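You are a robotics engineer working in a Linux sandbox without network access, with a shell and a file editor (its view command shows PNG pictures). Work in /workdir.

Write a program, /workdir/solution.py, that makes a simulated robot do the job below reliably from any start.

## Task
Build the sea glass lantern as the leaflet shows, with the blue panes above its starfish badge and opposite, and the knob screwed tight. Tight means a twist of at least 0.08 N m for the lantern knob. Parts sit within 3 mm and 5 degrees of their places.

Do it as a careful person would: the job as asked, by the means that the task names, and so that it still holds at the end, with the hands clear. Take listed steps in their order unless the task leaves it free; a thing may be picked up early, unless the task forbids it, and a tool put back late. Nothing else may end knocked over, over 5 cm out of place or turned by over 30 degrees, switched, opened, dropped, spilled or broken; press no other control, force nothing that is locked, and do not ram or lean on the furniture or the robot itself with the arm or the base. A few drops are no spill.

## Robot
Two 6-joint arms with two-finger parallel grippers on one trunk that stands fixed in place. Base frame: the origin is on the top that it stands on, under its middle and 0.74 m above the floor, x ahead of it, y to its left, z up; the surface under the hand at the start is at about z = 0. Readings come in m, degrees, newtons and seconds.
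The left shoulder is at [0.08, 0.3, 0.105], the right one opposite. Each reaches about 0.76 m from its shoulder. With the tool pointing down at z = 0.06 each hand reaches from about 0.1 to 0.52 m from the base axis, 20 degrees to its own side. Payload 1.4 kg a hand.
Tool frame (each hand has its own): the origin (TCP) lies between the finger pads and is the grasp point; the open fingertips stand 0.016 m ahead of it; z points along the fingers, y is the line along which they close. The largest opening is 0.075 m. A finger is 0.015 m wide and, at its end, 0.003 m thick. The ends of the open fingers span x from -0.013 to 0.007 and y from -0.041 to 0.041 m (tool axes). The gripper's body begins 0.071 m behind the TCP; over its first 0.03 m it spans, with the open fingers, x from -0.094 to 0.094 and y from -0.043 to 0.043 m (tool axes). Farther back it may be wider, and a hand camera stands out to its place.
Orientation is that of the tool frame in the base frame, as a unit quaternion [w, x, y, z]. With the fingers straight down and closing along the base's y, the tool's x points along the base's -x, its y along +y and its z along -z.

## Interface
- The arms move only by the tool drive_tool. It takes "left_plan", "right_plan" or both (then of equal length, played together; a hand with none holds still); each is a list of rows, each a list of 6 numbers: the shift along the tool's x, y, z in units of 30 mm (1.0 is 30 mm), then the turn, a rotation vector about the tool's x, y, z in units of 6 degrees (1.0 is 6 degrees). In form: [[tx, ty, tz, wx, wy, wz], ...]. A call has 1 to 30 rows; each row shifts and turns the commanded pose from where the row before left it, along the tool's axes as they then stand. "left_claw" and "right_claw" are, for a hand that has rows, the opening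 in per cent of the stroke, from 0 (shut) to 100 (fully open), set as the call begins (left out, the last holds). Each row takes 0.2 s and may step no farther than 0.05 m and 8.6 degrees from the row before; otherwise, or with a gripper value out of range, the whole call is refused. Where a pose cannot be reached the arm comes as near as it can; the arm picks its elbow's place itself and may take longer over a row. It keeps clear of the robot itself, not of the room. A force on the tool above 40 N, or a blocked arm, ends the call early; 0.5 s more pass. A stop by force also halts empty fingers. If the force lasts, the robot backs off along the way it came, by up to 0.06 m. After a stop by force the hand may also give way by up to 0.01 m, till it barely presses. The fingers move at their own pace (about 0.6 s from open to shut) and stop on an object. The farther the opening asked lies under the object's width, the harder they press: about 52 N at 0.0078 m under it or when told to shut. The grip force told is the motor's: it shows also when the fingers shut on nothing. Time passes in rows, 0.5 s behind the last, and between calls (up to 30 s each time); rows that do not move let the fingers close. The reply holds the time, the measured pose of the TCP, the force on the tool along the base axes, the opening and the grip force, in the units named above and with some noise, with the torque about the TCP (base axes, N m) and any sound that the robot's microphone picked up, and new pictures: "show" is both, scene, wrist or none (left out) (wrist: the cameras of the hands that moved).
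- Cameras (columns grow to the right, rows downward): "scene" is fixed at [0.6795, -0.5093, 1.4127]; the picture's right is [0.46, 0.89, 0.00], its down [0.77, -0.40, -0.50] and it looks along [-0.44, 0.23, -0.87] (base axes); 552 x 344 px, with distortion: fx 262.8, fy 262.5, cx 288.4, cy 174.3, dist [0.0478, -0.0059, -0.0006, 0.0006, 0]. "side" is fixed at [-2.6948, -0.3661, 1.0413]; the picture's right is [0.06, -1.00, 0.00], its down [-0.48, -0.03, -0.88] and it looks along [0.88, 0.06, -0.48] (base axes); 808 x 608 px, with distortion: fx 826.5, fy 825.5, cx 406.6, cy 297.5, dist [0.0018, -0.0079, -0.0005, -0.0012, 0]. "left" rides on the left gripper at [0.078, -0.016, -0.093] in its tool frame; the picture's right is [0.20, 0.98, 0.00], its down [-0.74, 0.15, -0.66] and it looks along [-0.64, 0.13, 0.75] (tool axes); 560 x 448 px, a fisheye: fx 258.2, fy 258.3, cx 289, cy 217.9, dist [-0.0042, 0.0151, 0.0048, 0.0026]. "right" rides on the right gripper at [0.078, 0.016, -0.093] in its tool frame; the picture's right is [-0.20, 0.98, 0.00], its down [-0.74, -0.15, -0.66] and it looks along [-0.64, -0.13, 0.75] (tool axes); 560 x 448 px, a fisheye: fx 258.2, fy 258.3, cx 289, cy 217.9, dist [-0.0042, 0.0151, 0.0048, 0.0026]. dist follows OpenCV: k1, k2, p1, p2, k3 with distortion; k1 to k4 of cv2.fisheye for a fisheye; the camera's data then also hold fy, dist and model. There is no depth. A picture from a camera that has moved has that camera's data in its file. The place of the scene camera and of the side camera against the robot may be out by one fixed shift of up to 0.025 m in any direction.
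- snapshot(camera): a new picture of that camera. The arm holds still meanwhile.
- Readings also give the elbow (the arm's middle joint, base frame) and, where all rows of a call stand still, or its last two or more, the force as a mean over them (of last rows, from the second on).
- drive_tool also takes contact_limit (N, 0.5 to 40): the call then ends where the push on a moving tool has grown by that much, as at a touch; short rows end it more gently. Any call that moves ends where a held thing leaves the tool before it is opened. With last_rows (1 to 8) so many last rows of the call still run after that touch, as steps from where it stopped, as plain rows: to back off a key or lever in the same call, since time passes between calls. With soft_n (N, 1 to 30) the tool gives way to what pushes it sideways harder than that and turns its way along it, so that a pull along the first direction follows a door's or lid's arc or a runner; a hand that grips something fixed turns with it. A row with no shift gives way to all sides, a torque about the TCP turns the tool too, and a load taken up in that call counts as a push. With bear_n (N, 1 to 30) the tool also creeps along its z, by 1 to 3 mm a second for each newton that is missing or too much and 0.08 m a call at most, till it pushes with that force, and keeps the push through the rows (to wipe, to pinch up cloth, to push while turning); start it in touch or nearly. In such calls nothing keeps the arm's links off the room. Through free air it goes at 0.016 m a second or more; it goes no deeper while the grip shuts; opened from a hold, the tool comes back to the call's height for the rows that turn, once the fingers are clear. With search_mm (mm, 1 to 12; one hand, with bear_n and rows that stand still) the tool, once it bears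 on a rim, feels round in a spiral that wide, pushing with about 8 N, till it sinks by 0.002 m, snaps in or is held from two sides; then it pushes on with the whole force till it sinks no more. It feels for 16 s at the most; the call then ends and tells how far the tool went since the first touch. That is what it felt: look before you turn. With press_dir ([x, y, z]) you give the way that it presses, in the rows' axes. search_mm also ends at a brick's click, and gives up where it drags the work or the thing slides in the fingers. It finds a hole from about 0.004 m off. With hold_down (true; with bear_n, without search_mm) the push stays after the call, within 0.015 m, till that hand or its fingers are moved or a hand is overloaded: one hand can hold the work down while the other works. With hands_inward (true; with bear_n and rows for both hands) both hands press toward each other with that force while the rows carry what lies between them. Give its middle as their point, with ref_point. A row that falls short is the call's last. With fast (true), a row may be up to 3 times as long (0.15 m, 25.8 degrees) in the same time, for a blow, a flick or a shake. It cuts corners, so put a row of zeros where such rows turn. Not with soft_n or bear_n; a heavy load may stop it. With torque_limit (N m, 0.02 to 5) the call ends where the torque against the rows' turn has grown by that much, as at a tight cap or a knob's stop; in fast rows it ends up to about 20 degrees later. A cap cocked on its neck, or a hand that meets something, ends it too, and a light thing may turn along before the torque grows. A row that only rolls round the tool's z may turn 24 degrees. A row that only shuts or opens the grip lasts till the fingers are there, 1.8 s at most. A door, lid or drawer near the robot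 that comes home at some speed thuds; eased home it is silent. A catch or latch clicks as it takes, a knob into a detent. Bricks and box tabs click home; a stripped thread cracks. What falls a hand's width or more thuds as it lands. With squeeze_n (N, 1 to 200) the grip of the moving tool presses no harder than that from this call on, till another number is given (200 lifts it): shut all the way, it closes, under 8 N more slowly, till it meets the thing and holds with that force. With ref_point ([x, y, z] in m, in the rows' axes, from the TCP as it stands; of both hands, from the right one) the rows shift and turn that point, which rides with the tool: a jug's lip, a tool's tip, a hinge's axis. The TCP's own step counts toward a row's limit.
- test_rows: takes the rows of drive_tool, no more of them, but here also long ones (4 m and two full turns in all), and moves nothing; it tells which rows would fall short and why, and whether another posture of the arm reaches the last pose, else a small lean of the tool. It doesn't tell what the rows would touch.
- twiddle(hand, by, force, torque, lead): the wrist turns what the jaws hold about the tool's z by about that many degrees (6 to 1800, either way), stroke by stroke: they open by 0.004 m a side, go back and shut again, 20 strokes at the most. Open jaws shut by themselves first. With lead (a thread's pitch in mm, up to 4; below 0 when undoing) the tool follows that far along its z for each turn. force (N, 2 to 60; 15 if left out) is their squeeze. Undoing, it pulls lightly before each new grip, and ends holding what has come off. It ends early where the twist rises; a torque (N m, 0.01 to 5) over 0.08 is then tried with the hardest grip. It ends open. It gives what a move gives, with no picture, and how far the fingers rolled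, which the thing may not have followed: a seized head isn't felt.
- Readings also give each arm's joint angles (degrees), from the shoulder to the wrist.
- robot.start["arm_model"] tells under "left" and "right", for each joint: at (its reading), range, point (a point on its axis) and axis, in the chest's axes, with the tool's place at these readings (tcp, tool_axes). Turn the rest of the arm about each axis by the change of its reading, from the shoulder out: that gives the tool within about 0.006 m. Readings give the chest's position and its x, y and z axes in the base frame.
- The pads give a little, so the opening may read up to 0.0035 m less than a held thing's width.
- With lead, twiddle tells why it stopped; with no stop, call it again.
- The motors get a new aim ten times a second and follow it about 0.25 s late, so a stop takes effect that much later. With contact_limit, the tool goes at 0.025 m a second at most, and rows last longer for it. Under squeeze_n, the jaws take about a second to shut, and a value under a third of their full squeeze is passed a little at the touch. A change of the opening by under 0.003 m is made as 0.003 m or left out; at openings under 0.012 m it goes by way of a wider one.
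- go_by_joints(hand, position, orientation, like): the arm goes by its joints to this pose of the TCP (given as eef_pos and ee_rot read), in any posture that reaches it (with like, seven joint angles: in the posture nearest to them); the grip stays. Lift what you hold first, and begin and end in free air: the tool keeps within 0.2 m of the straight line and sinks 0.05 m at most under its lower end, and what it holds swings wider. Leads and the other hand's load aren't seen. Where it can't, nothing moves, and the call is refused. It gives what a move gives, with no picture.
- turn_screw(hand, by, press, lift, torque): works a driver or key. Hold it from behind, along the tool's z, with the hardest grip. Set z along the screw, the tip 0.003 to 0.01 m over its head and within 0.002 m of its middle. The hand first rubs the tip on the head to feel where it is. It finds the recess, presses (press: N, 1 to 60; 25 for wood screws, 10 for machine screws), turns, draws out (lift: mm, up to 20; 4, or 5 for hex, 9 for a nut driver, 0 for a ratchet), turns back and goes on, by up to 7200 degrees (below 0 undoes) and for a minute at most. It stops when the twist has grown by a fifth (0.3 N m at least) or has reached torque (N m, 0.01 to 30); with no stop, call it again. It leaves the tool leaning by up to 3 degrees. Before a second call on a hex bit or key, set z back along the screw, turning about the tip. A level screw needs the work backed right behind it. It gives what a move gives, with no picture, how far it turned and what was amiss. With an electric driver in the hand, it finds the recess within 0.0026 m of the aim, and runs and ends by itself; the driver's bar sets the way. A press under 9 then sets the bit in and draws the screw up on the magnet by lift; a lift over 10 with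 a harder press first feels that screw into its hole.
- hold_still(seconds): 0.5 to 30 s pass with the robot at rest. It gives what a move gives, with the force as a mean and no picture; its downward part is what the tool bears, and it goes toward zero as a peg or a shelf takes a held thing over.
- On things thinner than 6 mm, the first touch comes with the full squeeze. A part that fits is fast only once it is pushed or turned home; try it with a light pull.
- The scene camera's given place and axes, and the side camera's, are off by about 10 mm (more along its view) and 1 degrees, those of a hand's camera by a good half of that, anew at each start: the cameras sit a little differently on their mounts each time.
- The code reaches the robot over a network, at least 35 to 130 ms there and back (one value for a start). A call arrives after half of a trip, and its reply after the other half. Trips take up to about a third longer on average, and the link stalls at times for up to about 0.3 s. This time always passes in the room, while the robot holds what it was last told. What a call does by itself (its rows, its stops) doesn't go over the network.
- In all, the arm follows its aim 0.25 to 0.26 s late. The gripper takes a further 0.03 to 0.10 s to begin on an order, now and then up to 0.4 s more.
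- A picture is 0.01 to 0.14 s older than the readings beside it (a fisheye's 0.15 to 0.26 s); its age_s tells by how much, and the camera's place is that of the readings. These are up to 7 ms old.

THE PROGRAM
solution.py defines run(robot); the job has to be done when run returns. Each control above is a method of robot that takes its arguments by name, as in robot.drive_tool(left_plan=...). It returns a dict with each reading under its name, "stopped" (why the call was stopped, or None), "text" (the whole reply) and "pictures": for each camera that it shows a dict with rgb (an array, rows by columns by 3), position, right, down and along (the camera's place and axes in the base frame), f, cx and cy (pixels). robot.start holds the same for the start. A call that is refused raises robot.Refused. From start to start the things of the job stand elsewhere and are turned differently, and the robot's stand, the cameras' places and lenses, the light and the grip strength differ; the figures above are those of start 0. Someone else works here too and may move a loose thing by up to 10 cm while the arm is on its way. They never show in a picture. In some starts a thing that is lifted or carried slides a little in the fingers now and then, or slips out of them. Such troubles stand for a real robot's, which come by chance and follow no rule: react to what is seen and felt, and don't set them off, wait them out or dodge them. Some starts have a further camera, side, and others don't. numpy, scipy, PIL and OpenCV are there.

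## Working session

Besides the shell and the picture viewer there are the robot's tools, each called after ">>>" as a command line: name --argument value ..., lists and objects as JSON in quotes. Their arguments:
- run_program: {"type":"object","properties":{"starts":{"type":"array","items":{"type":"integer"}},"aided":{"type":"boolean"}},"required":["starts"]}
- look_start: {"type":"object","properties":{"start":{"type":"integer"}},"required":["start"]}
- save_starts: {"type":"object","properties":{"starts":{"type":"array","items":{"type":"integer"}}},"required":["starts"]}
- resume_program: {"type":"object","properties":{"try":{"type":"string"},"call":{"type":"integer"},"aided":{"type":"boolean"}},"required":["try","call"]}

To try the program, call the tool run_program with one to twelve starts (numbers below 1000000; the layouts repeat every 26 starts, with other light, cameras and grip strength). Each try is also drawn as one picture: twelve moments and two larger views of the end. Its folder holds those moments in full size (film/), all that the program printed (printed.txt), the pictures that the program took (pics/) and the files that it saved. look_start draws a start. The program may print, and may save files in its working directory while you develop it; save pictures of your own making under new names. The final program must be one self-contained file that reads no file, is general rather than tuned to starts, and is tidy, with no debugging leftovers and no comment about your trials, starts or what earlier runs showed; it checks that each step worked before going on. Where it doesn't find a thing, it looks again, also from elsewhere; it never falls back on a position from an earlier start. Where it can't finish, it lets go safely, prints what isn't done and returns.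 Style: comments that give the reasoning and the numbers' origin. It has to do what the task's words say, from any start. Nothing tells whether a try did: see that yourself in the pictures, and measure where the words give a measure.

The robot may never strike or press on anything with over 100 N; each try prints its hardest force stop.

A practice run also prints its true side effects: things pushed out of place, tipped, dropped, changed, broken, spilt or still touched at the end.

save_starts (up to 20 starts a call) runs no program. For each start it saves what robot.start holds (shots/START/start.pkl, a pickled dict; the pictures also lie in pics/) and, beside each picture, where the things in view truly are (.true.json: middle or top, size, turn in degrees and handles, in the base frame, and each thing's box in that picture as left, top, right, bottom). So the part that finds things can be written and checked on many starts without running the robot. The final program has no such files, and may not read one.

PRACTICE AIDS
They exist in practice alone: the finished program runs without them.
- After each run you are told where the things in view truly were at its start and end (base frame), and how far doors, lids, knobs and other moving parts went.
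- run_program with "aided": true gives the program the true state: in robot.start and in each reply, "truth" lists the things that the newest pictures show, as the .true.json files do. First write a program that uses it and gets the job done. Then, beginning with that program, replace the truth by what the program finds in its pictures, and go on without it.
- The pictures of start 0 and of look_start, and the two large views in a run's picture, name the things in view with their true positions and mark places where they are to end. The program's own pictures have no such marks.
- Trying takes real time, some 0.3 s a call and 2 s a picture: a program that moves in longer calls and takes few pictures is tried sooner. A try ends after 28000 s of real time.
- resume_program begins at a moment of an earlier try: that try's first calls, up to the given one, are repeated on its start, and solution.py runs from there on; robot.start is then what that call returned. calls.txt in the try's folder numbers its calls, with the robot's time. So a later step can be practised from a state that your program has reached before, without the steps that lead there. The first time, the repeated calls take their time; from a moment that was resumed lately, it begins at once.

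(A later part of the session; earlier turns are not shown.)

View /tmp/candle.jpg

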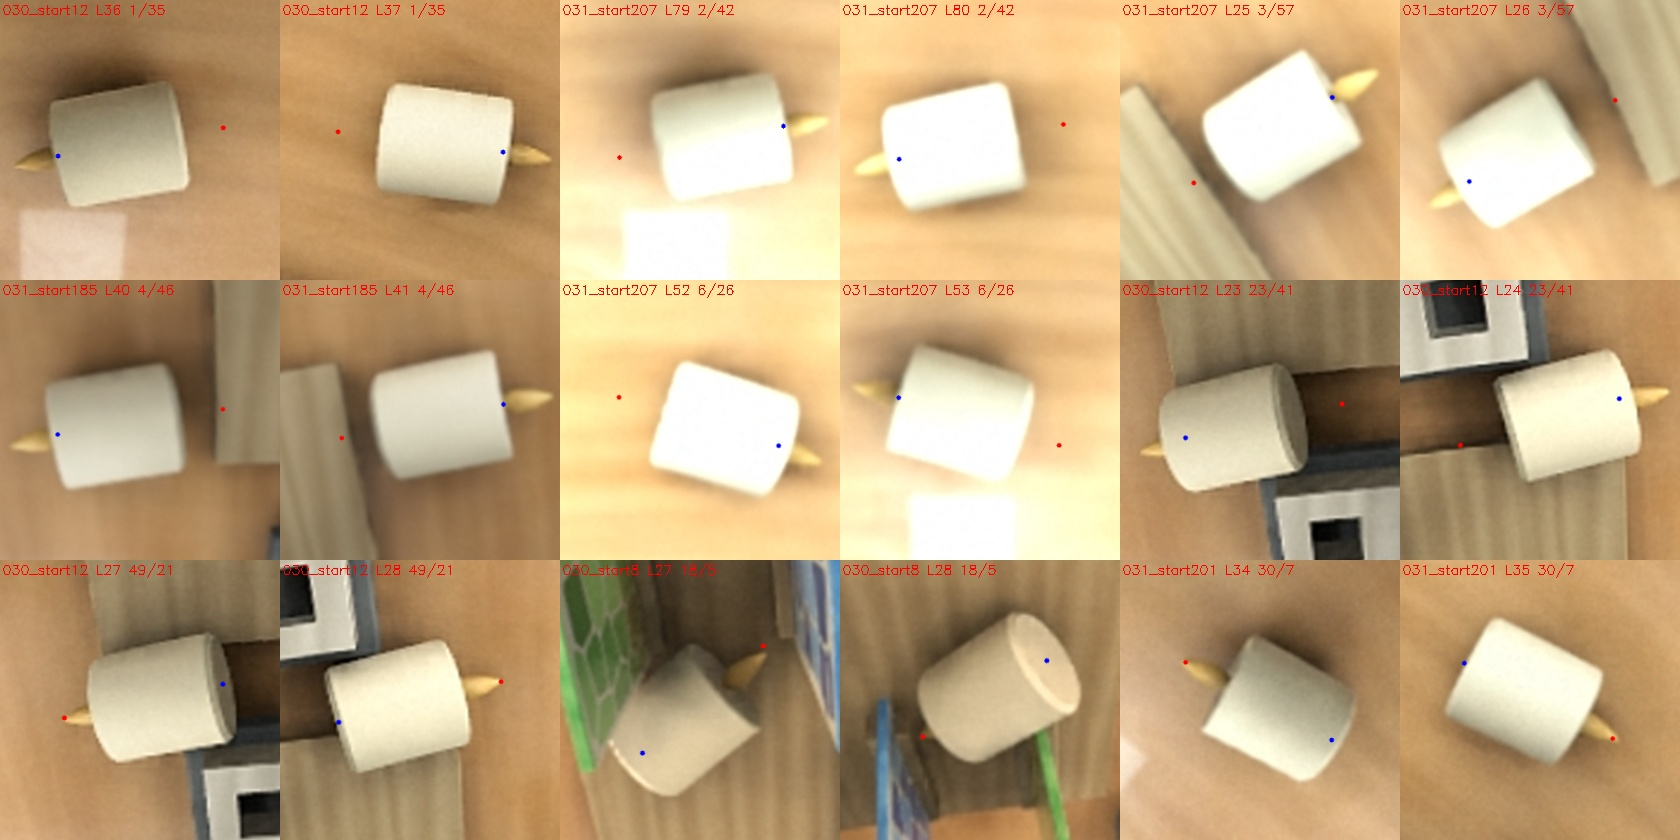

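View /tmp/post.jpg

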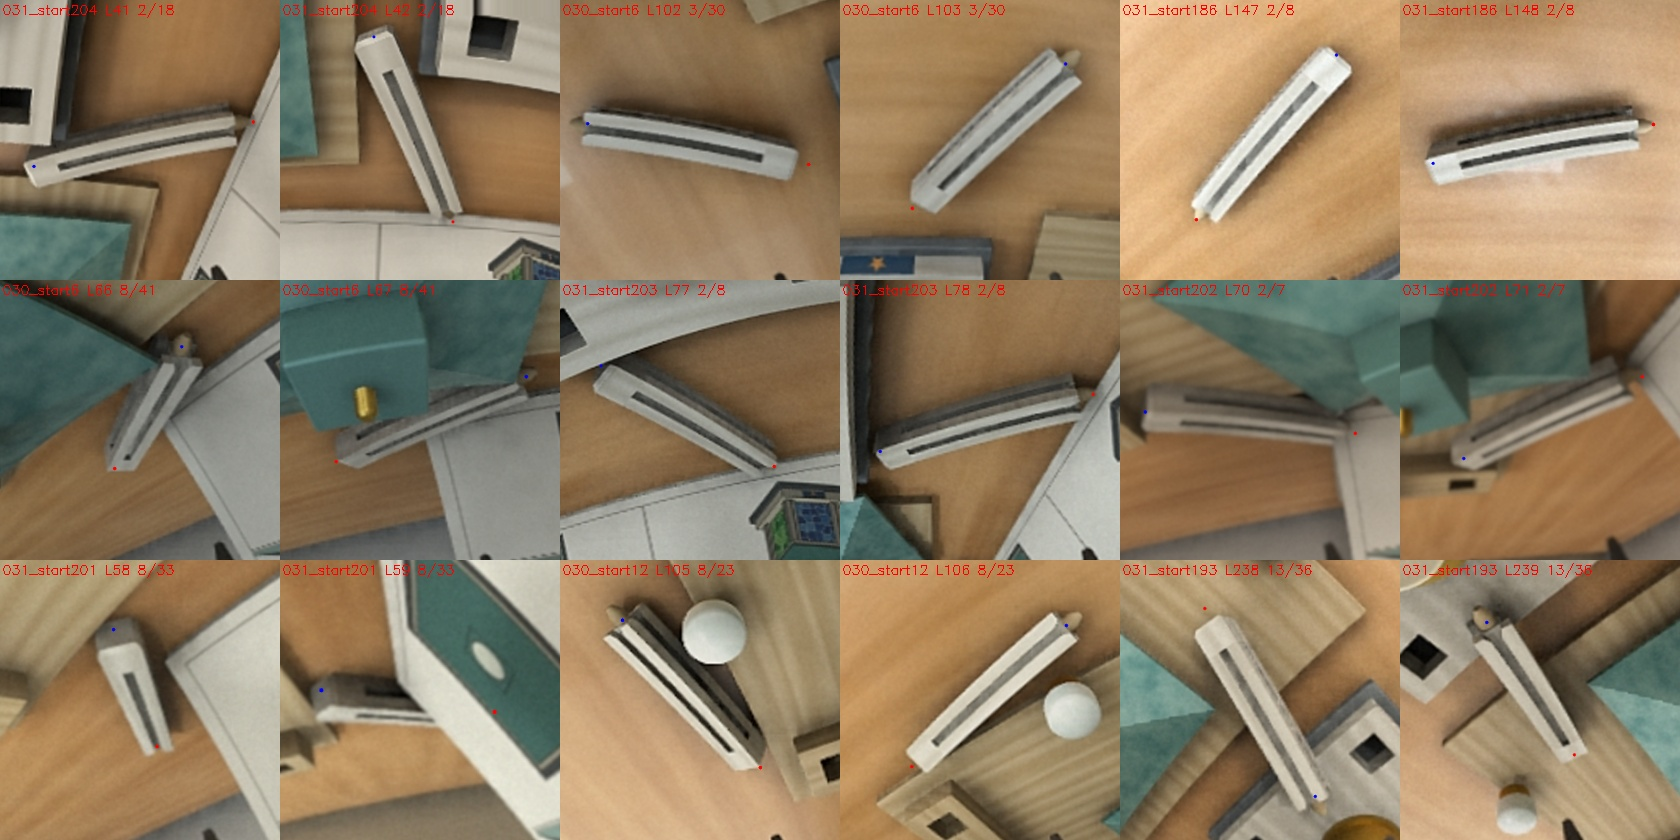

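```bash
cd /workdir && wc -l src/*.py && ls runs | tail -20
```

```text
    94 src/a_geom.py
   177 src/b_shape.py
    89 src/c_view.py
   191 src/d_parts.py
    90 src/e_belief.py
   130 src/f_chain.py
   112 src/g_fit.py
   175 src/h_search.py
   309 src/i_world.py
   205 src/j_plan.py
   174 src/k_arm.py
   155 src/l_kit.py
   142 src/m_grip.py
   201 src/n_move.py
   392 src/o_job.py
    79 src/z_debug.py
  2715 total
030_start17
030_start2
030_start24
030_start5
030_start6
030_start7
030_start8
030_start9
031_start185
031_start186
031_start192
031_start193
031_start196
031_start198
031_start200
031_start201
031_start202
031_start203
031_start204
031_start207
```

```bash
cd /workdir && cat src/i_world.py
```

```text
# ----------------------------------------------------------------------------------------------
# The world as the right hand's camera shows it. The fixed cameras are too far off to help: a
# pixel of theirs is 3 to 5 mm, and the fits have 0.2 mm of play.
# ----------------------------------------------------------------------------------------------

def camera_pose(data):
    axes = np.transpose([data["right"], data["down"], data["along"]])
    return pose(data["position"], Rotation.from_matrix(axes).as_matrix())


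def slack(thing, shift_mm, turn_deg):
    """The covariance of a shift, and of a turn about the thing's middle."""
    A = adjoint(shift(*thing.shape.middle))
    return A @ spread(shift_mm, turn_deg) @ A.T


def sliding(thing, shift_mm, turn_deg):
    """The same for a thing that stays flat on the table."""
    return slack(thing, np.array([shift_mm, shift_mm, 0]), np.array([0, 0, turn_deg]))


def in_pads(thing, shift_mm, turn_deg):
    """The covariance of a held thing's shift and turn, given in the hand's axes at the pads."""
    A = adjoint(inv(thing.local) @ shift(z=6 * MM))
    return A @ spread(shift_mm, turn_deg) @ A.T


class Shot:
    """A picture, with the joint angles and the hand's shape that go with it."""

    def __init__(self, picture, q, hand):
        self.picture, self.q, self.hand = picture, q, hand


class World:
    def __init__(self, start):
        self.belief = Belief()
        self.chain = Chain(start, "right")
        self.tool = Tool(self.belief, self.chain, self.chain.read(start))
        data = start["pictures"]["right"]
        mount = inv(reading_pose(start, "right")) @ camera_pose(data)
        self.camera = Thing(self.belief, "camera", None, self.tool, mount,
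                            spread(np.array([3.5, 5, 5]), 0.45))
        self.hand = Thing(self.belief, "hand", None, self.tool, cov=spread(0.1, 0.3))
        self.things = []
        self.floors = []                # (thing, half sizes, height) of tops that things stand on
        self.white = (1.03, 1.0, 0.92)  # warm room light, till the base's top tells better
        self.note(start)
        # The fingers show in every picture, and tell how the camera sits on its mount.
        self.track(self.hand, self.shot(start))

    def note(self, reply):
        self.tool.stand_at(self.chain.read(reply))
        self.hand.shape = hand_shape(round(reply["right_grip_width"] / MM, 1))

    def shot(self, reply):
        return Shot(Picture(reply["pictures"]["right"]), self.tool.q, self.hand.shape)

    def add(self, name, shape, *where):
        self.things.append(Thing(self.belief, name, shape, *where))
        return self.things[-1]

    def riders(self, thing):
        return [other for other in self.things
                if other.parent is thing or (other.parent and other.parent.parent is thing)]

    def whole(self, thing):
        """The shape of a thing together with all that rides on it."""
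        if not self.riders(thing):
            return thing.shape
        shape = Shape(period=360, rough=thing.shape.rough)
        for member in (thing, *self.riders(thing)):
            shape.include(member.shape, inv(thing.pose()) @ member.pose())
        return shape.finish()

    def carriers(self, thing):
        """The base or the board on which a thing rides, in a list that may be empty."""
        while thing is not None and thing.shape.loose:
            thing = thing.parent
        return [] if thing is None else [thing]

    def jostle(self, thing):
        """The base and the boards slide under a push of a few newtons on what they carry."""
        for carrier in self.carriers(thing):
            carrier.loosen(sliding(carrier, 0.8, 0.6))

    def lose(self, thing):
        """Takes a thing that has fallen off the map. The search for it starts on the table below."""
        thing.hand_over(None)
        thing.local = shift(z=20 * MM - apply(thing.pose(), thing.shape.middle)[2]) @ thing.local
        self.things.remove(thing)

    # Following things that are known.

    def standing(self, back, shot, but):
        """The shapes that may hide the things in `but`, with their poses in the camera's axes."""
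        hand = inv(self.camera.local) @ self.hand.local
        return [(shot.hand, hand)] * (self.hand not in but) + [
            (thing.shape, hand @ thing.local if thing.parent is self.hand else back @ thing.pose())
            for thing in self.things if thing not in but]

    def track(self, thing, shot, budged=None, whole=None):
        """Learns from the edges of the thing, or of the whole that it carries, in a picture. It is
        also tried that the thing has budged, by about this covariance or far more; that is
        believed only if it fits clearly better."""
        T, H = self.belief.relation(self.camera, thing)
        cov = H @ self.belief.cov @ H.T
        others = self.standing(inv(self.camera.pose()), shot, [thing] + self.riders(thing) * bool(whole))
        fit, leeway = Fit(shot.picture, whole or thing.shape, T, cov, others), 0
        if fit.seen < 8 or not thing.shape.loose and fit.lever() < 2:
            budged = None       # too little shows to tell
        for scale in () if budged is None else (1, 6):
            wide = Fit(shot.picture, thing.shape, T, cov + scale * budged, others)
            debug_wide(thing, fit, wide, scale)
            if wide.match > max(0.7, fit.match) and wide.score > 1.05 * fit.score + 4:
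                fit, leeway = wide, scale * budged
            if fit.match > 0.75:
                break
        thing.loosen(leeway)
        if fit.seen > 8 and fit.match > 0.55:
            fit.teach(self.belief, H)
        thing.fit = fit

    def observe(self, shot, doubted=()):
        """Follows all things, the best known first, as they pin down the camera for the rest.
        A held thing can only slide along the pads, and turn between them."""
        def doubt(thing):
            H = self.belief.relation(self.camera, thing)[1]
            return thing in last, np.trace((H @ self.belief.cov @ H.T)[3:, 3:]) * thing.shape.rough

        last = [member for thing in doubted for member in (thing, *self.riders(thing))]
        for thing in sorted(self.things, key=doubt):
            budged = None
            if thing.parent is self.hand:
                budged = in_pads(thing, (3, 0.1, 3), (0.2, 5, 0.2))
            elif thing in doubted:
                budged = slack(thing, 4, 5) if thing.shape.loose else sliding(thing, 4, 3)
            self.track(thing, shot, budged)

    def replay(self, things, shots, whole=None):
        """Follows these things through earlier pictures."""
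        now = self.tool.q
        for shot in shots:
            self.tool.stand_at(shot.q)
            for thing in things:
                self.track(thing, shot, whole=whole)
        self.tool.stand_at(now)

    # Finding things.

    def floor(self, points):
        """The height of the table, board or base under each point."""
        height = np.zeros(len(points))
        for thing, half, top in self.floors:
            inside = (np.abs(apply(inv(thing.pose()), points)[:, :2]) < half).all(1)
            height[inside] = top
        return height

    def view(self, shot, sought, lowest=BOARD):
        """Known things are masked out, but for the tops up to a height (mm)."""
        flat = [thing for thing, _, top in self.floors if top <= lowest * MM]
        tool = self.tool.pose_at(shot.q)
        covers = [(thing.shape, tool @ thing.local if thing.parent is self.hand else thing.pose())
                  for thing in self.things if thing not in sought + flat]
        return View(shot.picture, tool @ self.camera.local, self.white, covers + [(shot.hand, tool)])

    def leaning(self, shape, T, sought):
        """Whether a thing at this pose lies across a step or against another thing."""
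        corners = apply(T, shape.corners)
        around = np.vstack([corners + 3 * MM * np.array([x, y, 0]) for x, y in CORNERS])
        if not shape.loose:
            return False
        return np.ptp(self.floor(around)) > 0 or any(
            thing.shape.distance(apply(inv(thing.pose()), corners + (0, 0, 2 * MM))).min() < 0
            for thing in self.things if thing not in sought and thing.shape.loose)

    def doubt(self, shape, T, sought, shift_mm):
        """The covariance of a pose that a search has given."""
        A = adjoint(inv(T) @ shift(*apply(T, shape.middle)))
        turn = np.clip(0.25 / shape.radius, 2, 10)
        tilt = turn if self.leaning(shape, T, sought) else 2
        return A @ spread(shift_mm, np.array([tilt, tilt, turn])) @ A.T

    def seek(self, shape, shots, sought=(), near=None, guesses=(), least=0.55):
        """The pose at which the pictures show the shape, anywhere within the arm's reach or near
        a point, and the pictures in the order of how well they show it; None if they don't.
        `sought` are the known things that the shape stands for."""
        sought, step = list(sought), grid_step(shape)
        if near is None:
            x, y = np.meshgrid(np.arange(-0.1, 0.72, step), np.arange(-0.5, 0.6, step))
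        else:
            x, y = np.meshgrid(*[np.arange(-0.13, 0.13, step)] * 2)
        grid = np.stack([x, y, 0 * x], 2) + (self.chain.points[0] if near is None else near)
        grid[..., 2] = shape.loose * self.floor(grid.reshape(-1, 3)).reshape(x.shape)

        def aslant(poses):
            return [min(20, 0.7 / shape.radius) if self.leaning(shape, T, sought) else 1.5
                    for T in poses]

        # A part that was known may have fallen on the base, which looks much like some parts.
        searches = [(BOARD, least), (DECK, 0.75)][:2 if sought and shape.loose else 1]
        best, found = 0.7, None
        for lowest, needed in searches:
            views = [self.view(shot, sought, lowest) for shot in shots]
            for seed, score, guessed in search(views, shape, grid, aslant, guesses):
                cov = self.doubt(shape, seed, sought, 3 + shape.radius / (40 * MM))
                fits = [Fit(shot.picture, shape, view.back @ seed, cov,
                            self.standing(view.back, shot, sought))
                        for shot, view in zip(shots, views)]
                seen = np.array([fit.seen / np.linalg.norm(fit.pose[:3, 3]) for fit in fits])
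                shown = seen * [fit.match for fit in fits]
                match = shown.sum() / (seen.sum() + 1e-9)
                # Some 40 per cent of the edge points find a step by chance.
                surplus = sum(max(fit.score - 0.6 * fit.seen, 0) for fit in fits)
                # A guess may lie in front of known things, which the search masks out.
                if guessed and match > 0.7:
                    tint = self.tint(shape, [fit.pose for fit in fits], shots, views, sought)
                    score = max(score, 0.6 * min(tint, 0.5))
                worth = score * match ** 2 * surplus ** 0.5
                debug("  seed", seed[:3, 3].round(3), "tilt %.0f colour %.2f match %.2f worth %.2f" % (angle_between(seed[:3, 2], EZ), score, match, worth))
                if match > needed and worth > best:
                    best, found = worth, (seed, [shots[k] for k in np.argsort(-shown)])
        return found

    def settle(self, thing):
        """A thing that lies wholly on one top, nearly as it would rest there, does rest there."""
        T, shape = thing.pose(), thing.shape
        tilt = angle_between(T[:3, 2], EZ)
        rest = min(shape.tilts, key=lambda rest: abs(rest - tilt))
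        if abs(tilt - rest) > 12 or self.leaning(shape, T, [thing]):
            return
        middle = apply(T, shape.middle)
        turn = spin(rest - tilt, unit(np.cross(EZ, T[:3, 2])))
        level = shift(*middle) @ turn @ shift(*-middle) @ T
        level[2, 3] -= apply(level, shape.corners)[:, 2].min()
        level[2, 3] += self.floor(middle[None])[0] if shape.loose else 0
        if abs(level[2, 3] - T[2, 3]) < 8 * MM + 0.2 * shape.radius:
            A = adjoint(inv(level) @ shift(*apply(level, shape.middle)))
            if rest % 180:      # on its side it may still roll, and its shape is known less well
                cov = A @ spread(np.array([500, 500, 0.6]), np.array([2, 2, 200])) @ A.T \
                    + spread(0, np.array([0, 0, 200 * (shape.period == 0)]))
            else:
                cov = A @ spread(np.array([500, 500, 0.2]), np.array([0.1, 0.1, 200])) @ A.T
            thing.confine(None, level, cov)

    def place(self, thing, found):
        """Puts a thing where it was found, and refines that with the pictures that show it. The
        edges of a bare board are easily mistaken, so what it carries is first fitted with it."""
        T, shots = found
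        if thing not in self.things:
            self.things.append(thing)
        thing.put(None, T, self.doubt(thing.shape, T, [thing], 4 + thing.shape.radius / (8 * MM)))
        if not thing.shape.loose:
            self.settle(thing)
        self.replay([thing], shots, self.whole(thing))
        self.replay(self.riders(thing), shots)

    def in_sight(self, T, points, normals, shot, view, sought):
        """Which points on the surface of a thing at pose T, in the camera's axes, the picture
        shows, and their pixels."""
        X = apply(T, points)
        pixels = shot.picture.project(X)
        seen = (-unit(X) @ T[:3, :3] * normals).sum(1) > 0.2
        for shape, place in self.standing(view.back, shot, sought):
            seen &= ~shape.hides(inv(place)[:3, 3], apply(inv(place), X), 2 * MM)
        seen &= shot.picture.at(shot.picture.valid, pixels) > 0
        return seen, pixels[seen]

    def tint(self, shape, poses, shots, views, sought):
        """How well a shape, at its pose in each picture, shows its own colours."""
        points, normals, paints = (a[:400] for a in shape.skin)
        agreed = []
        for T, shot, view in zip(poses, shots, views):
            seen, pixels = self.in_sight(T, points, normals, shot, view, sought)
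            agreed += list(np.choose(paints[seen], shot.picture.at(view.colours, pixels).T))
        debug("  tint", len(agreed), "%.2f" % (sum(agreed) / (len(agreed) + 5)))
        return sum(agreed) / (len(agreed) + 5)

    def tip_contrast(self, thing, T, shots):
        """By how many grey levels the tip of a thing at pose T stands out from both sides of it.
        A tip gives 15 to 60 and the bare table about 2; one that is out of sight counts as 8."""
        low, high = thing.shape.tip
        points, contrasts = np.outer(np.linspace(low + 3.5 * MM, high - 3.5 * MM, 4), EZ), [8]
        for shot in shots:
            picture, back = shot.picture, inv(self.tool.pose_at(shot.q) @ self.camera.local)
            X, own = apply(back @ T, points), back @ T
            side = 7.5 * MM * unit(np.cross(X, own[:3, 2]))
            seen = np.ones(len(X), bool)
            for Y in (X + side, X - side):
                seen &= picture.at(picture.valid, picture.project(Y)) > 0
                for shape, place in self.standing(back, shot, [thing]) + [(thing.shape, own)]:
                    seen &= ~shape.hides(inv(place)[:3, 3], apply(inv(place), Y), 1.5 * MM)
            soft = cv2.GaussianBlur(picture.channels, (0, 0), 1)
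            left, middle, right = (picture.at(soft, picture.project(X + e * side)) for e in (-1, 0, 1))
            contrasts += list(np.sqrt(((middle - left) * (middle - right)).sum(1).clip(0))[seen])
        return np.mean(contrasts)

    def samples(self, thing, points, normal, shots):
        """The pixels at points of one of the thing's faces, in the pictures that show that face,
        and how well they agree with each colour."""
        rgb, colours = [], []
        for shot in shots:
            view = self.view(shot, [thing])
            pixels = self.in_sight(view.back @ thing.pose(), points, normal, shot, view, [thing])[1]
            rgb.append(shot.picture.at(shot.picture.rgb, pixels))
            colours.append(shot.picture.at(view.colours, pixels))
        return np.vstack(rgb), dict(zip(COLOURS, np.vstack(colours).T))
```

```bash
cd /workdir && cat src/o_job.py
```

```text
# ----------------------------------------------------------------------------------------------
# The job, in the leaflet's order.
# ----------------------------------------------------------------------------------------------

DETOUR = 25         # what it costs to lay a part down and grip it anew
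TRIES = 10          # for each step
TWIST = 0.11        # N m: the 0.08 asked for, and the noise of the torque reading


class Job:
    def __init__(self, robot):
        self.world = World(robot.start)
        self.planner = Planner(self.world, robot.start)
        self.arm = Arm(robot, self.world, self.planner)
        self.mover = Mover(self.world, self.arm)
        self.kit = None
        self.random = np.random.default_rng(0)
        self.todo, self.fitted = [], []

    # Choosing grips, and places to lay a part down.

    def free_spots(self, thing):
        """The two roomiest level places within easy reach, between the arm's foot and the kit."""
        world, foot = self.world, self.world.chain.points[0]
        x, y = np.meshgrid(*[np.arange(-0.4, 0.4, 0.015)] * 2)
        spots = np.c_[x.ravel(), y.ravel(), 0 * x.ravel()] + foot * (1, 1, 0)
        known = ConvexHull(np.vstack([foot] + [apply(top.pose(), top.shape.corners)
                                               for top, _, _ in world.floors])[:, :2]).equations
        spots = spots[(spots[:, :2] @ known[:, :2].T + known[:, 2]).max(1) < -20 * MM]
        spots[:, 2] = world.floor(spots)
        radius = thing.shape.radius
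        steps = np.ptp([world.floor(spots + (radius + 10 * MM) * rot(EZ * a * DEG)[:, 0])
                        for a in range(0, 360, 30)] + [spots[:, 2]], axis=0)
        spots = spots[(steps == 0) & (spots[:, 2] <= BOARD * MM)]
        room = np.min([shape.distance(apply(inv(T), spots + (0, 0, 0.06)))
                       for shape, T in self.planner.fixed], 0) - 0.04
        for other in set(world.things) - {thing}:
            points = apply(other.pose(), other.shape.cloud)
            points = thin(points[other.shape.loose | (points[:, 2] > (BOARD + 4) * MM), :2], 10 * MM)
            room = np.minimum(room, np.linalg.norm(spots[:, None, :2] - points, axis=2).min(1, initial=1))
        reach = np.linalg.norm((spots - foot)[:, :2], axis=1)
        worth = np.minimum(room - radius, 0.07) - 0.4 * np.abs(reach - 0.29)
        worth[room < radius + 15 * MM] = -np.inf
        chosen = []
        while len(chosen) < 2 and np.isfinite(worth).any():
            chosen.append(spots[worth.argmax()])
            worth[np.linalg.norm(spots - chosen[-1], axis=1) < 0.08] = -np.inf
        return chosen

    def rests(self, thing, handling, unsteady=False):
        """Where a part can be laid down: in its empty racks, or on free spots. Low over the table
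        the hand turns a part by 80 degrees at most, so a round one may have to be let go unsteady,
        at 20 or 110 degrees, from where it tips upright or onto its side."""
        rests, shape = [], thing.shape
        tilts = {POST: (90,), PANE: ()}.get(handling, shape.tilts[:2])
        if unsteady:
            tilts = () if shape.period else (20, 110) + shape.tilts[2:]
        elif handling in (POST, PANE):
            name, seats, depth = ("post", POST_SEATS, 16) if handling is POST else ("pane", PANE_SEATS, 14)
            rests = [Seat(self.kit.racks[name], local, depth) for local in seats]
            others = [other for other in self.world.things if other is not thing and other.shape.loose]
            rests = [rest for rest in rests
                     if all(np.linalg.norm(rest.miss(other)) > 25 * MM for other in others)]
        poses = [shape.resting(yaw, tilt) for tilt in tilts
                 for yaw in range(0, 360 if tilt % 180 else max(shape.period, 1), 30)]
        return rests + [Seat(None, shift(*spot) @ T) for spot in self.free_spots(thing) for T in poses]

    def choose(self, thing, handling, seat, failures):
        """The grip to take, how far to lift, and where to go then: to the seat, or to a rest from
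        which there is a grip for the seat. After failures the costs are mixed up, so that the same
        is not tried again, and the margins are smaller."""
        planner, grips, leeway = self.planner, handling.grips, min(failures, 3)

        def rate(goal):
            return rate_seat(planner, thing, goal, handling, grips, leeway)[0].min(0)

        if not thing.shape.period:      # a round part's y axis is taken level
            thing.turn(spin(heading(thing.pose()[2, :2])))
        miss, lift = seat.miss(thing), handling.lift
        if np.hypot(*miss[:2]) < 20 * MM:       # it is stuck on the way into its seat
            lift = max(lift, seat.clear + 4 * MM - miss[2])
        start = rate_grips(planner, thing, thing.pose(), handling, grips, leeway, lift)[0]
        end = np.where(handling.final, rate(seat), np.inf)
        costs = handling.costs + 2 * failures * self.random.random(len(grips))
        stops, goals, turns = [start.min(0), end], [None, seat], turns_of(thing.shape)
        # Rests are weighed if the direct way is dear, and unsteady ones if there is no other.
        reserves = [(2 * DETOUR, False), (10 * DETOUR, True)]
        for _ in range(40):
            stops[0] = start.min(0)
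            legs = np.array(stops)[:, None] + stops + costs
            length, after = dijkstra(legs.min(2) + DETOUR, indices=1, return_predecessors=True)
            if reserves and length[0] > reserves[0][0]:
                goals += self.rests(thing, handling, reserves.pop(0)[1])
                stops += map(rate, goals[len(stops):])
                continue
            if not np.isfinite(length[0]):
                break
            k = legs[0, after[0]].argmin()
            turn = start[:, k].argmin()
            room = self.mover.aside(thing.pose() @ turns[turn] @ grips[k], handling.open)[2]
            if room > (1 - leeway / 3) * MM:
                debug("choose", thing.name, "cost %.1f" % (length[0] - DETOUR), "tilt %.0f" % (angle_between(grips[k][:3, 2], -EZ) * np.sign(grips[k][0, 2])), "height %.0f x %.0f" % (grips[k][2, 3] / MM, grips[k][0, 3] / MM), "goal", after[0], goals[after[0]].pose()[:3, 2:].T.ravel().round(2))
                thing.turn(turns[turn])
                return grips[k], lift, goals[after[0]]
            start[turn, k] = np.inf
        raise Trouble(f"the hand finds no way to take the {thing.name} to its place")

    def park(self, thing, handling):
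        """Lays the held part down where that is easiest."""
        hold = self.mover.hold(thing)[None]
        rests = self.rests(thing, handling)
        costs = [rate_seat(self.planner, thing, rest, handling, hold, 2)[0].min() for rest in rests]
        for k in np.argsort(costs)[:3]:
            with suppress(Trouble):
                self.mover.put(thing, handling, rests[k])
            if not self.arm.held:
                return
        raise Trouble(f"no place to lay the {thing.name} down")

    def take_out(self, thing, handling):
        """Takes a part out of a tight spot by whatever grip fits, and lays it down in the open.
        A square one may be gripped somewhat askew."""
        tight, turns = handling.tight, turns_of(thing.shape)
        rolls = np.array([0, -20, 20] if thing.shape.period else [0])
        grips = np.concatenate([spin(roll) @ tight.grips for roll in rolls])
        costs = rate_grips(self.planner, thing, thing.pose(), tight, grips, 2, tight.lift)[0]
        costs += np.add.outer(np.abs(rolls) / 10, tight.costs).ravel() + 3 * self.random.random(costs.shape)
        for turn, k in zip(*np.unravel_index(np.argsort(costs, None)[:40], costs.shape)):
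            hand = thing.pose() @ turns[turn] @ grips[k]
            if np.isfinite(costs[turn, k]) and self.mover.aside(hand, tight.open)[2] > 0:
                debug("take out", thing.name, "cost %.1f" % costs[turn, k], "grip", grips[k][:3].round(3).tolist())
                thing.turn(turns[turn])
                self.mover.pick(thing, tight, grips[k], tight.lift, 0.6)
                self.park(thing, handling)
                return

    # Fitting one part.

    def seated(self, thing, seat):
        """Whether the last picture shows the part in its seat."""
        return thing in self.world.things and not self.arm.held \
            and thing.fit.seen > 8 and thing.fit.match > 0.7 and seat.holds(thing)

    def release(self, handling):
        self.arm.open(max(handling.open, self.arm.opening))
        with suppress(Trouble):
            self.mover.withdraw()

    def recover(self, thing, handling, seat, regrip):
        """Looks for where things are now. A part that is still held gets one more try as it is."""
        arm, kit = self.arm, self.kit
        if not arm.held:
            self.release(handling)
        kit.refind(kit.base)
        if arm.held and regrip:
            self.park(thing, handling)
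        if not arm.held:
            if thing.parent in kit.racks.values():
                kit.refind(thing.parent)
            kit.refind(thing, [seat.pose()])

    def bring(self, thing, handling, seat, failures):
        """Takes a part to its seat, laying it down on the way as often as its grips need."""
        for _ in range(5):
            goal = seat
            if not self.arm.held:
                try:
                    hold, lift, goal = self.choose(thing, handling, seat, failures)
                except Trouble:
                    if handling.tight and failures > 1:
                        self.take_out(thing, handling)
                    raise
                self.mover.pick(thing, handling, hold, lift, 0.6 if failures else 0.75)
            self.mover.put(thing, handling, goal, 6 + 2 * failures,
                           self.catches if goal.frame is self.kit.roof else None)
            if goal is seat:
                break
            self.kit.refind(thing)
        # A pane can wedge a centimetre short of home, which shows only from the side.
        if handling is PANE or not self.seated(thing, seat):
            self.kit.inspect(thing)
            debug_miss("inspected", thing, seat)
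        if not self.seated(thing, seat):
            raise Trouble("it does not sit in its place")

    def fit(self, thing, handling, seat):
        debug("=====", thing.name)
        for count in range(TRIES):
            try:
                if count:
                    self.recover(thing, handling, seat, count % 2 == 0)
                elif thing.shape.radius < SMALL:
                    self.kit.refind(thing)      # how a small part lies shows only from near by
                if not self.seated(thing, seat):
                    self.bring(thing, handling, seat, count)
                thing.hand_over(seat.frame)
                return
            except Trouble as trouble:
                debug("TROUBLE", trouble)
                reason = trouble
        raise Trouble(f"{thing.name}: {reason}")

    # The knob.

    def knob_height(self):
        """Looks, and tells how far the knob is over the roof's cap."""
        knob, roof = self.kit.knob, self.kit.roof
        roof.loosen(slack(roof, (1, 1, 0.3), (0.3, 0.3, 1)))        # its play in the frame
        self.world.jostle(roof)
        self.arm.look(roof)
        return (inv(roof.pose()) @ knob.pose())[2, 3] - CAP * MM

    def catches(self, knob, seat, offset, _):
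        """Sets the knob on the stud. If the thread has caught, a light pull lifts the roof too."""
        mover, roof = self.mover, self.kit.roof
        mover.nudge_to(knob, seat, np.r_[offset, -0.5 * MM])
        debug("landed", self.knob_height() / MM)
        resting, before = roof.local, seat.pose(z=-0.5 * MM)
        mover.nudge_to(knob, seat, np.r_[offset, 6 * MM])
        roof.loosen(slack(roof, (0.5, 0.5, 3), 1.5))
        height = self.knob_height()
        debug("pulled", height / MM, "roof", (roof.local[2, 3] - resting[2, 3]) / MM)
        roof.put(self.kit.base, resting, slack(roof, 0.5, 0.3))
        if height > 10 * MM:
            return False
        self.arm.nudge(knob.pose()[:3, 3], (before - knob.pose())[:3, 3])
        return True

    def sweep(self):
        """The grip and the headings for a stroke round the knob, of up to 105 degrees. The less the
        hand leans, the less the soft wrist has to bear."""
        knob, planner = self.kit.knob, self.planner
        headings, strokes = np.arange(180, -180, -5), []
        for tilt in (30, 35, 40, 45):
            hands = np.array([shift(*knob.pose()[:3, 3]) @ spin(a) @ grip(tilt, 9) for a in headings])
            q, reached = planner.solve(hands, leeway=-1)
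            reached &= planner.clearance(q, 45 * MM, planner.obstacles([knob])) > 2 * MM
            for first, last in np.flatnonzero(np.diff(np.r_[0, reached, 0])).reshape(-1, 2):
                count = min(last - first, 22)
                strokes.append((count - 0.4 * tilt, tilt, headings[(first + last - count) // 2:][:count]))
        _, tilt, headings = max(strokes, key=lambda stroke: stroke[0], default=(0, 0, []))
        if len(headings) < 7:
            raise Trouble("the arm has no room to turn the knob")
        debug("sweep", headings[0], headings[-1], tilt)
        return grip(tilt, 9), headings

    def screw(self):
        """The hand cannot stand upright over the lantern, so it swings round the knob, leaning,
        stroke by stroke. The thread has 6 turns of 1 mm. Once the knob is tight the pads slip on
        it, at 0.007 N m for each newton of squeeze, which spares the thread. They would soon walk
        off it, so the twist is read every 35 degrees."""
        arm, mover, base, knob = self.arm, self.mover, self.kit.base, self.kit.knob
        hold, headings = self.sweep()
        legs = np.array_split(np.arange(1, len(headings)), (len(headings) + 5) // 7)

        def hands():
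            """Swinging round the base's axis draws the loose roof toward the middle."""
            axis = apply(base.pose(), (inv(base.pose()) @ knob.pose())[2, 3] * EZ)
            return np.array([shift(*axis) @ spin(a) @ hold for a in headings])

        middle = len(headings) // 2
        knob.turn(spin(headings[middle] - heading(knob.pose()[:3, 0])))
        mover.reach(knob, KNOB, hold)
        arm.follow(self.planner.solve(hands())[0][middle::-1], rest=2, touching=True)
        # The reading holds the joints' friction too, some 0.07 N m, which free strokes show.
        free, tight, turned, height = [[0.07] for _ in legs], 0, 0, self.knob_height()
        while tight < 2:
            if turned > 10 * 360:
                raise Trouble("the knob does not come tight")
            mover.centre(hands()[0])
            mover.clasp(knob, KNOB, 30 if turned < 7.5 * 360 else 45)
            route = self.planner.solve(hands())[0]
            for leg, readings in zip(legs, free):
                # A push of 1.5 N keeps the roof down.
                arm.follow([q + arm.strain(q, -1.5 * EZ) for q in route[leg]], rest=2, touching=True)
                turned += 5 * len(leg)
                torque = arm.reply["right_torque"][2]
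                debug("leg", leg[0], "torque", torque, "over %.2f" % (torque - np.median(readings)))
                if height < 3.5 * MM and torque - np.median(readings) > TWIST:
                    tight += 1
                    break
                tight = 0
                readings.append(torque)
            arm.follow(route[leg[-1] - 1::-1], rest=2, touching=True, wait=2, right_claw=arm.claw(42 * MM))
            arm.anchor()
            knob.loosen(slack(knob, 0.5, 0.5))
            height = self.knob_height()
            debug("stroke", turned, "torque", torque, "height %.1f" % (height / MM), "match %.2f" % knob.fit.match, "roof", self.kit.roof.local[:2, 3] / MM)
        arm.follow(route[1:middle], touching=True)

    def tighten(self):
        for count in range(3):
            try:
                if count:
                    self.release(KNOB)
                    self.kit.refind(self.kit.base)
                self.screw()
                return self.release(KNOB)
            except Trouble as trouble:
                debug("TROUBLE", trouble)
                reason = trouble
        self.release(KNOB)
        raise reason

    # The whole.

    def steps(self):
        """Each seat, with the like parts that can go there and their handling. Far seats come
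        before near ones, which would be in the arm's way. The heights are those measured on the
        built lantern."""
        kit, base, foot = self.kit, self.kit.base, self.world.chain.points[0]

        def outward(items):
            return sorted(items, key=lambda item: np.linalg.norm((item.pose()[:3, 3] - foot)[:2]))

        steps = [([kit.holder], HOLDER, Seat(base, shift(z=DECK * MM), entry=6)),
                 ([kit.candle], CANDLE, Seat(kit.holder, shift(z=3 * MM), entry=19))]
        sockets = [Seat(base, shift(x * PITCH * MM, y * PITCH * MM, 14.6 * MM), entry=17.4)
                   for x, y in CORNERS]
        posts = outward(kit.posts)[::-1]
        steps += [(posts, POST, seat) for seat in outward(sockets)[::-1]]
        # A pane has to pass between the posts' pins before it meets their grooves.
        for colour, turns in (("blue", (0, 180)), ("green", (90, 270))):
            slots = [Seat(base, spin(turn) @ shift(0, -PITCH * MM, DECK * MM), entry=95, clear=105, drop=50)
                     for turn in turns]
            panes = outward(pane for pane in kit.panes if colour in pane.name)
            steps += [(panes, PANE, seat) for seat in outward(slots)[::-1]]
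        return steps + [([kit.frame], FRAME, Seat(base, shift(z=127 * MM), entry=10)),
                        ([kit.roof], ROOF, Seat(base, shift(z=129 * MM), entry=8)),
                        ([kit.knob], KNOB, Seat(kit.roof, shift(z=(CAP + 7.5) * MM), entry=2.5))]

    def handiest(self, parts, handling, seat):
        """The first of some like parts that the hand has a way for."""
        for thing in parts[:-1]:
            with suppress(Trouble):
                self.choose(thing, handling, seat, 0)
                return thing
        return parts[-1]

    def build(self):
        if not self.kit:
            self.kit = Kit(self.world, self.arm)
            self.todo = self.steps()
        while self.todo:
            parts, handling, seat = self.todo[0]
            thing = self.handiest(parts, handling, seat)
            self.fit(thing, handling, seat)
            parts.remove(thing)
            self.fitted.append((thing, self.todo.pop(0)[2]))
            debug_save(self, str(13 - len(self.todo)))
        self.tighten()

    def astray(self):
        """The parts under the knob that a last look from two sides finds out of place."""
        self.kit.inspect(self.kit.base)
        debug("last look", *["%s %.0f %.2f %.1f %.1f;" % (t.name.split()[-1], t.fit.seen, t.fit.match, np.linalg.norm(s.miss(t, t.shape.middle)) / MM, s.skew(t)) for t, s in self.fitted])
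        return [thing.name for thing, seat in self.fitted[:-1]
                if not seat.holds(thing) or thing.fit.seen > 15 and thing.fit.match < 0.4]

    def leave(self):
        """Lays down what is still held, and takes the hand well clear of the lantern."""
        arm, thing = self.arm, self.arm.held
        if thing:
            handling = self.todo[0][1]
            with suppress(Trouble):
                self.park(thing, handling)
            if arm.held:        # then straight down, till it bears on something
                height = apply(thing.pose(), thing.shape.corners)[:, 2].min()
                with suppress(Trouble):
                    arm.slide(shift(z=-height) @ self.world.tool.pose(), 5 * MM, contact_limit=8)
                thing.hand_over(None)
                self.release(handling)
        if self.kit:
            self.kit.survey(SURVEY[:1])


def run(robot):
    job = Job(robot)
    try:
        job.build()
        debug("DONE")
        for name in job.astray():
            print(f"Not done: the {name} no longer sits in its place")
    except Exception as trouble:        # whatever it is, the hand must not be left gripping
        debug("GAVE UP", trouble, "" if isinstance(trouble, Trouble) else __import__("traceback").format_exc())
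        counts = Counter(parts[0].name for parts, _, _ in job.todo)
        left = [f"fit {count} x {name}" for name, count in counts.items()] if job.kit else ["fit the parts"]
        print(f"Stopped: {trouble}. Not done:", ", ".join(left + ["tighten the knob"]))
    with suppress(Trouble):
        job.leave()
```

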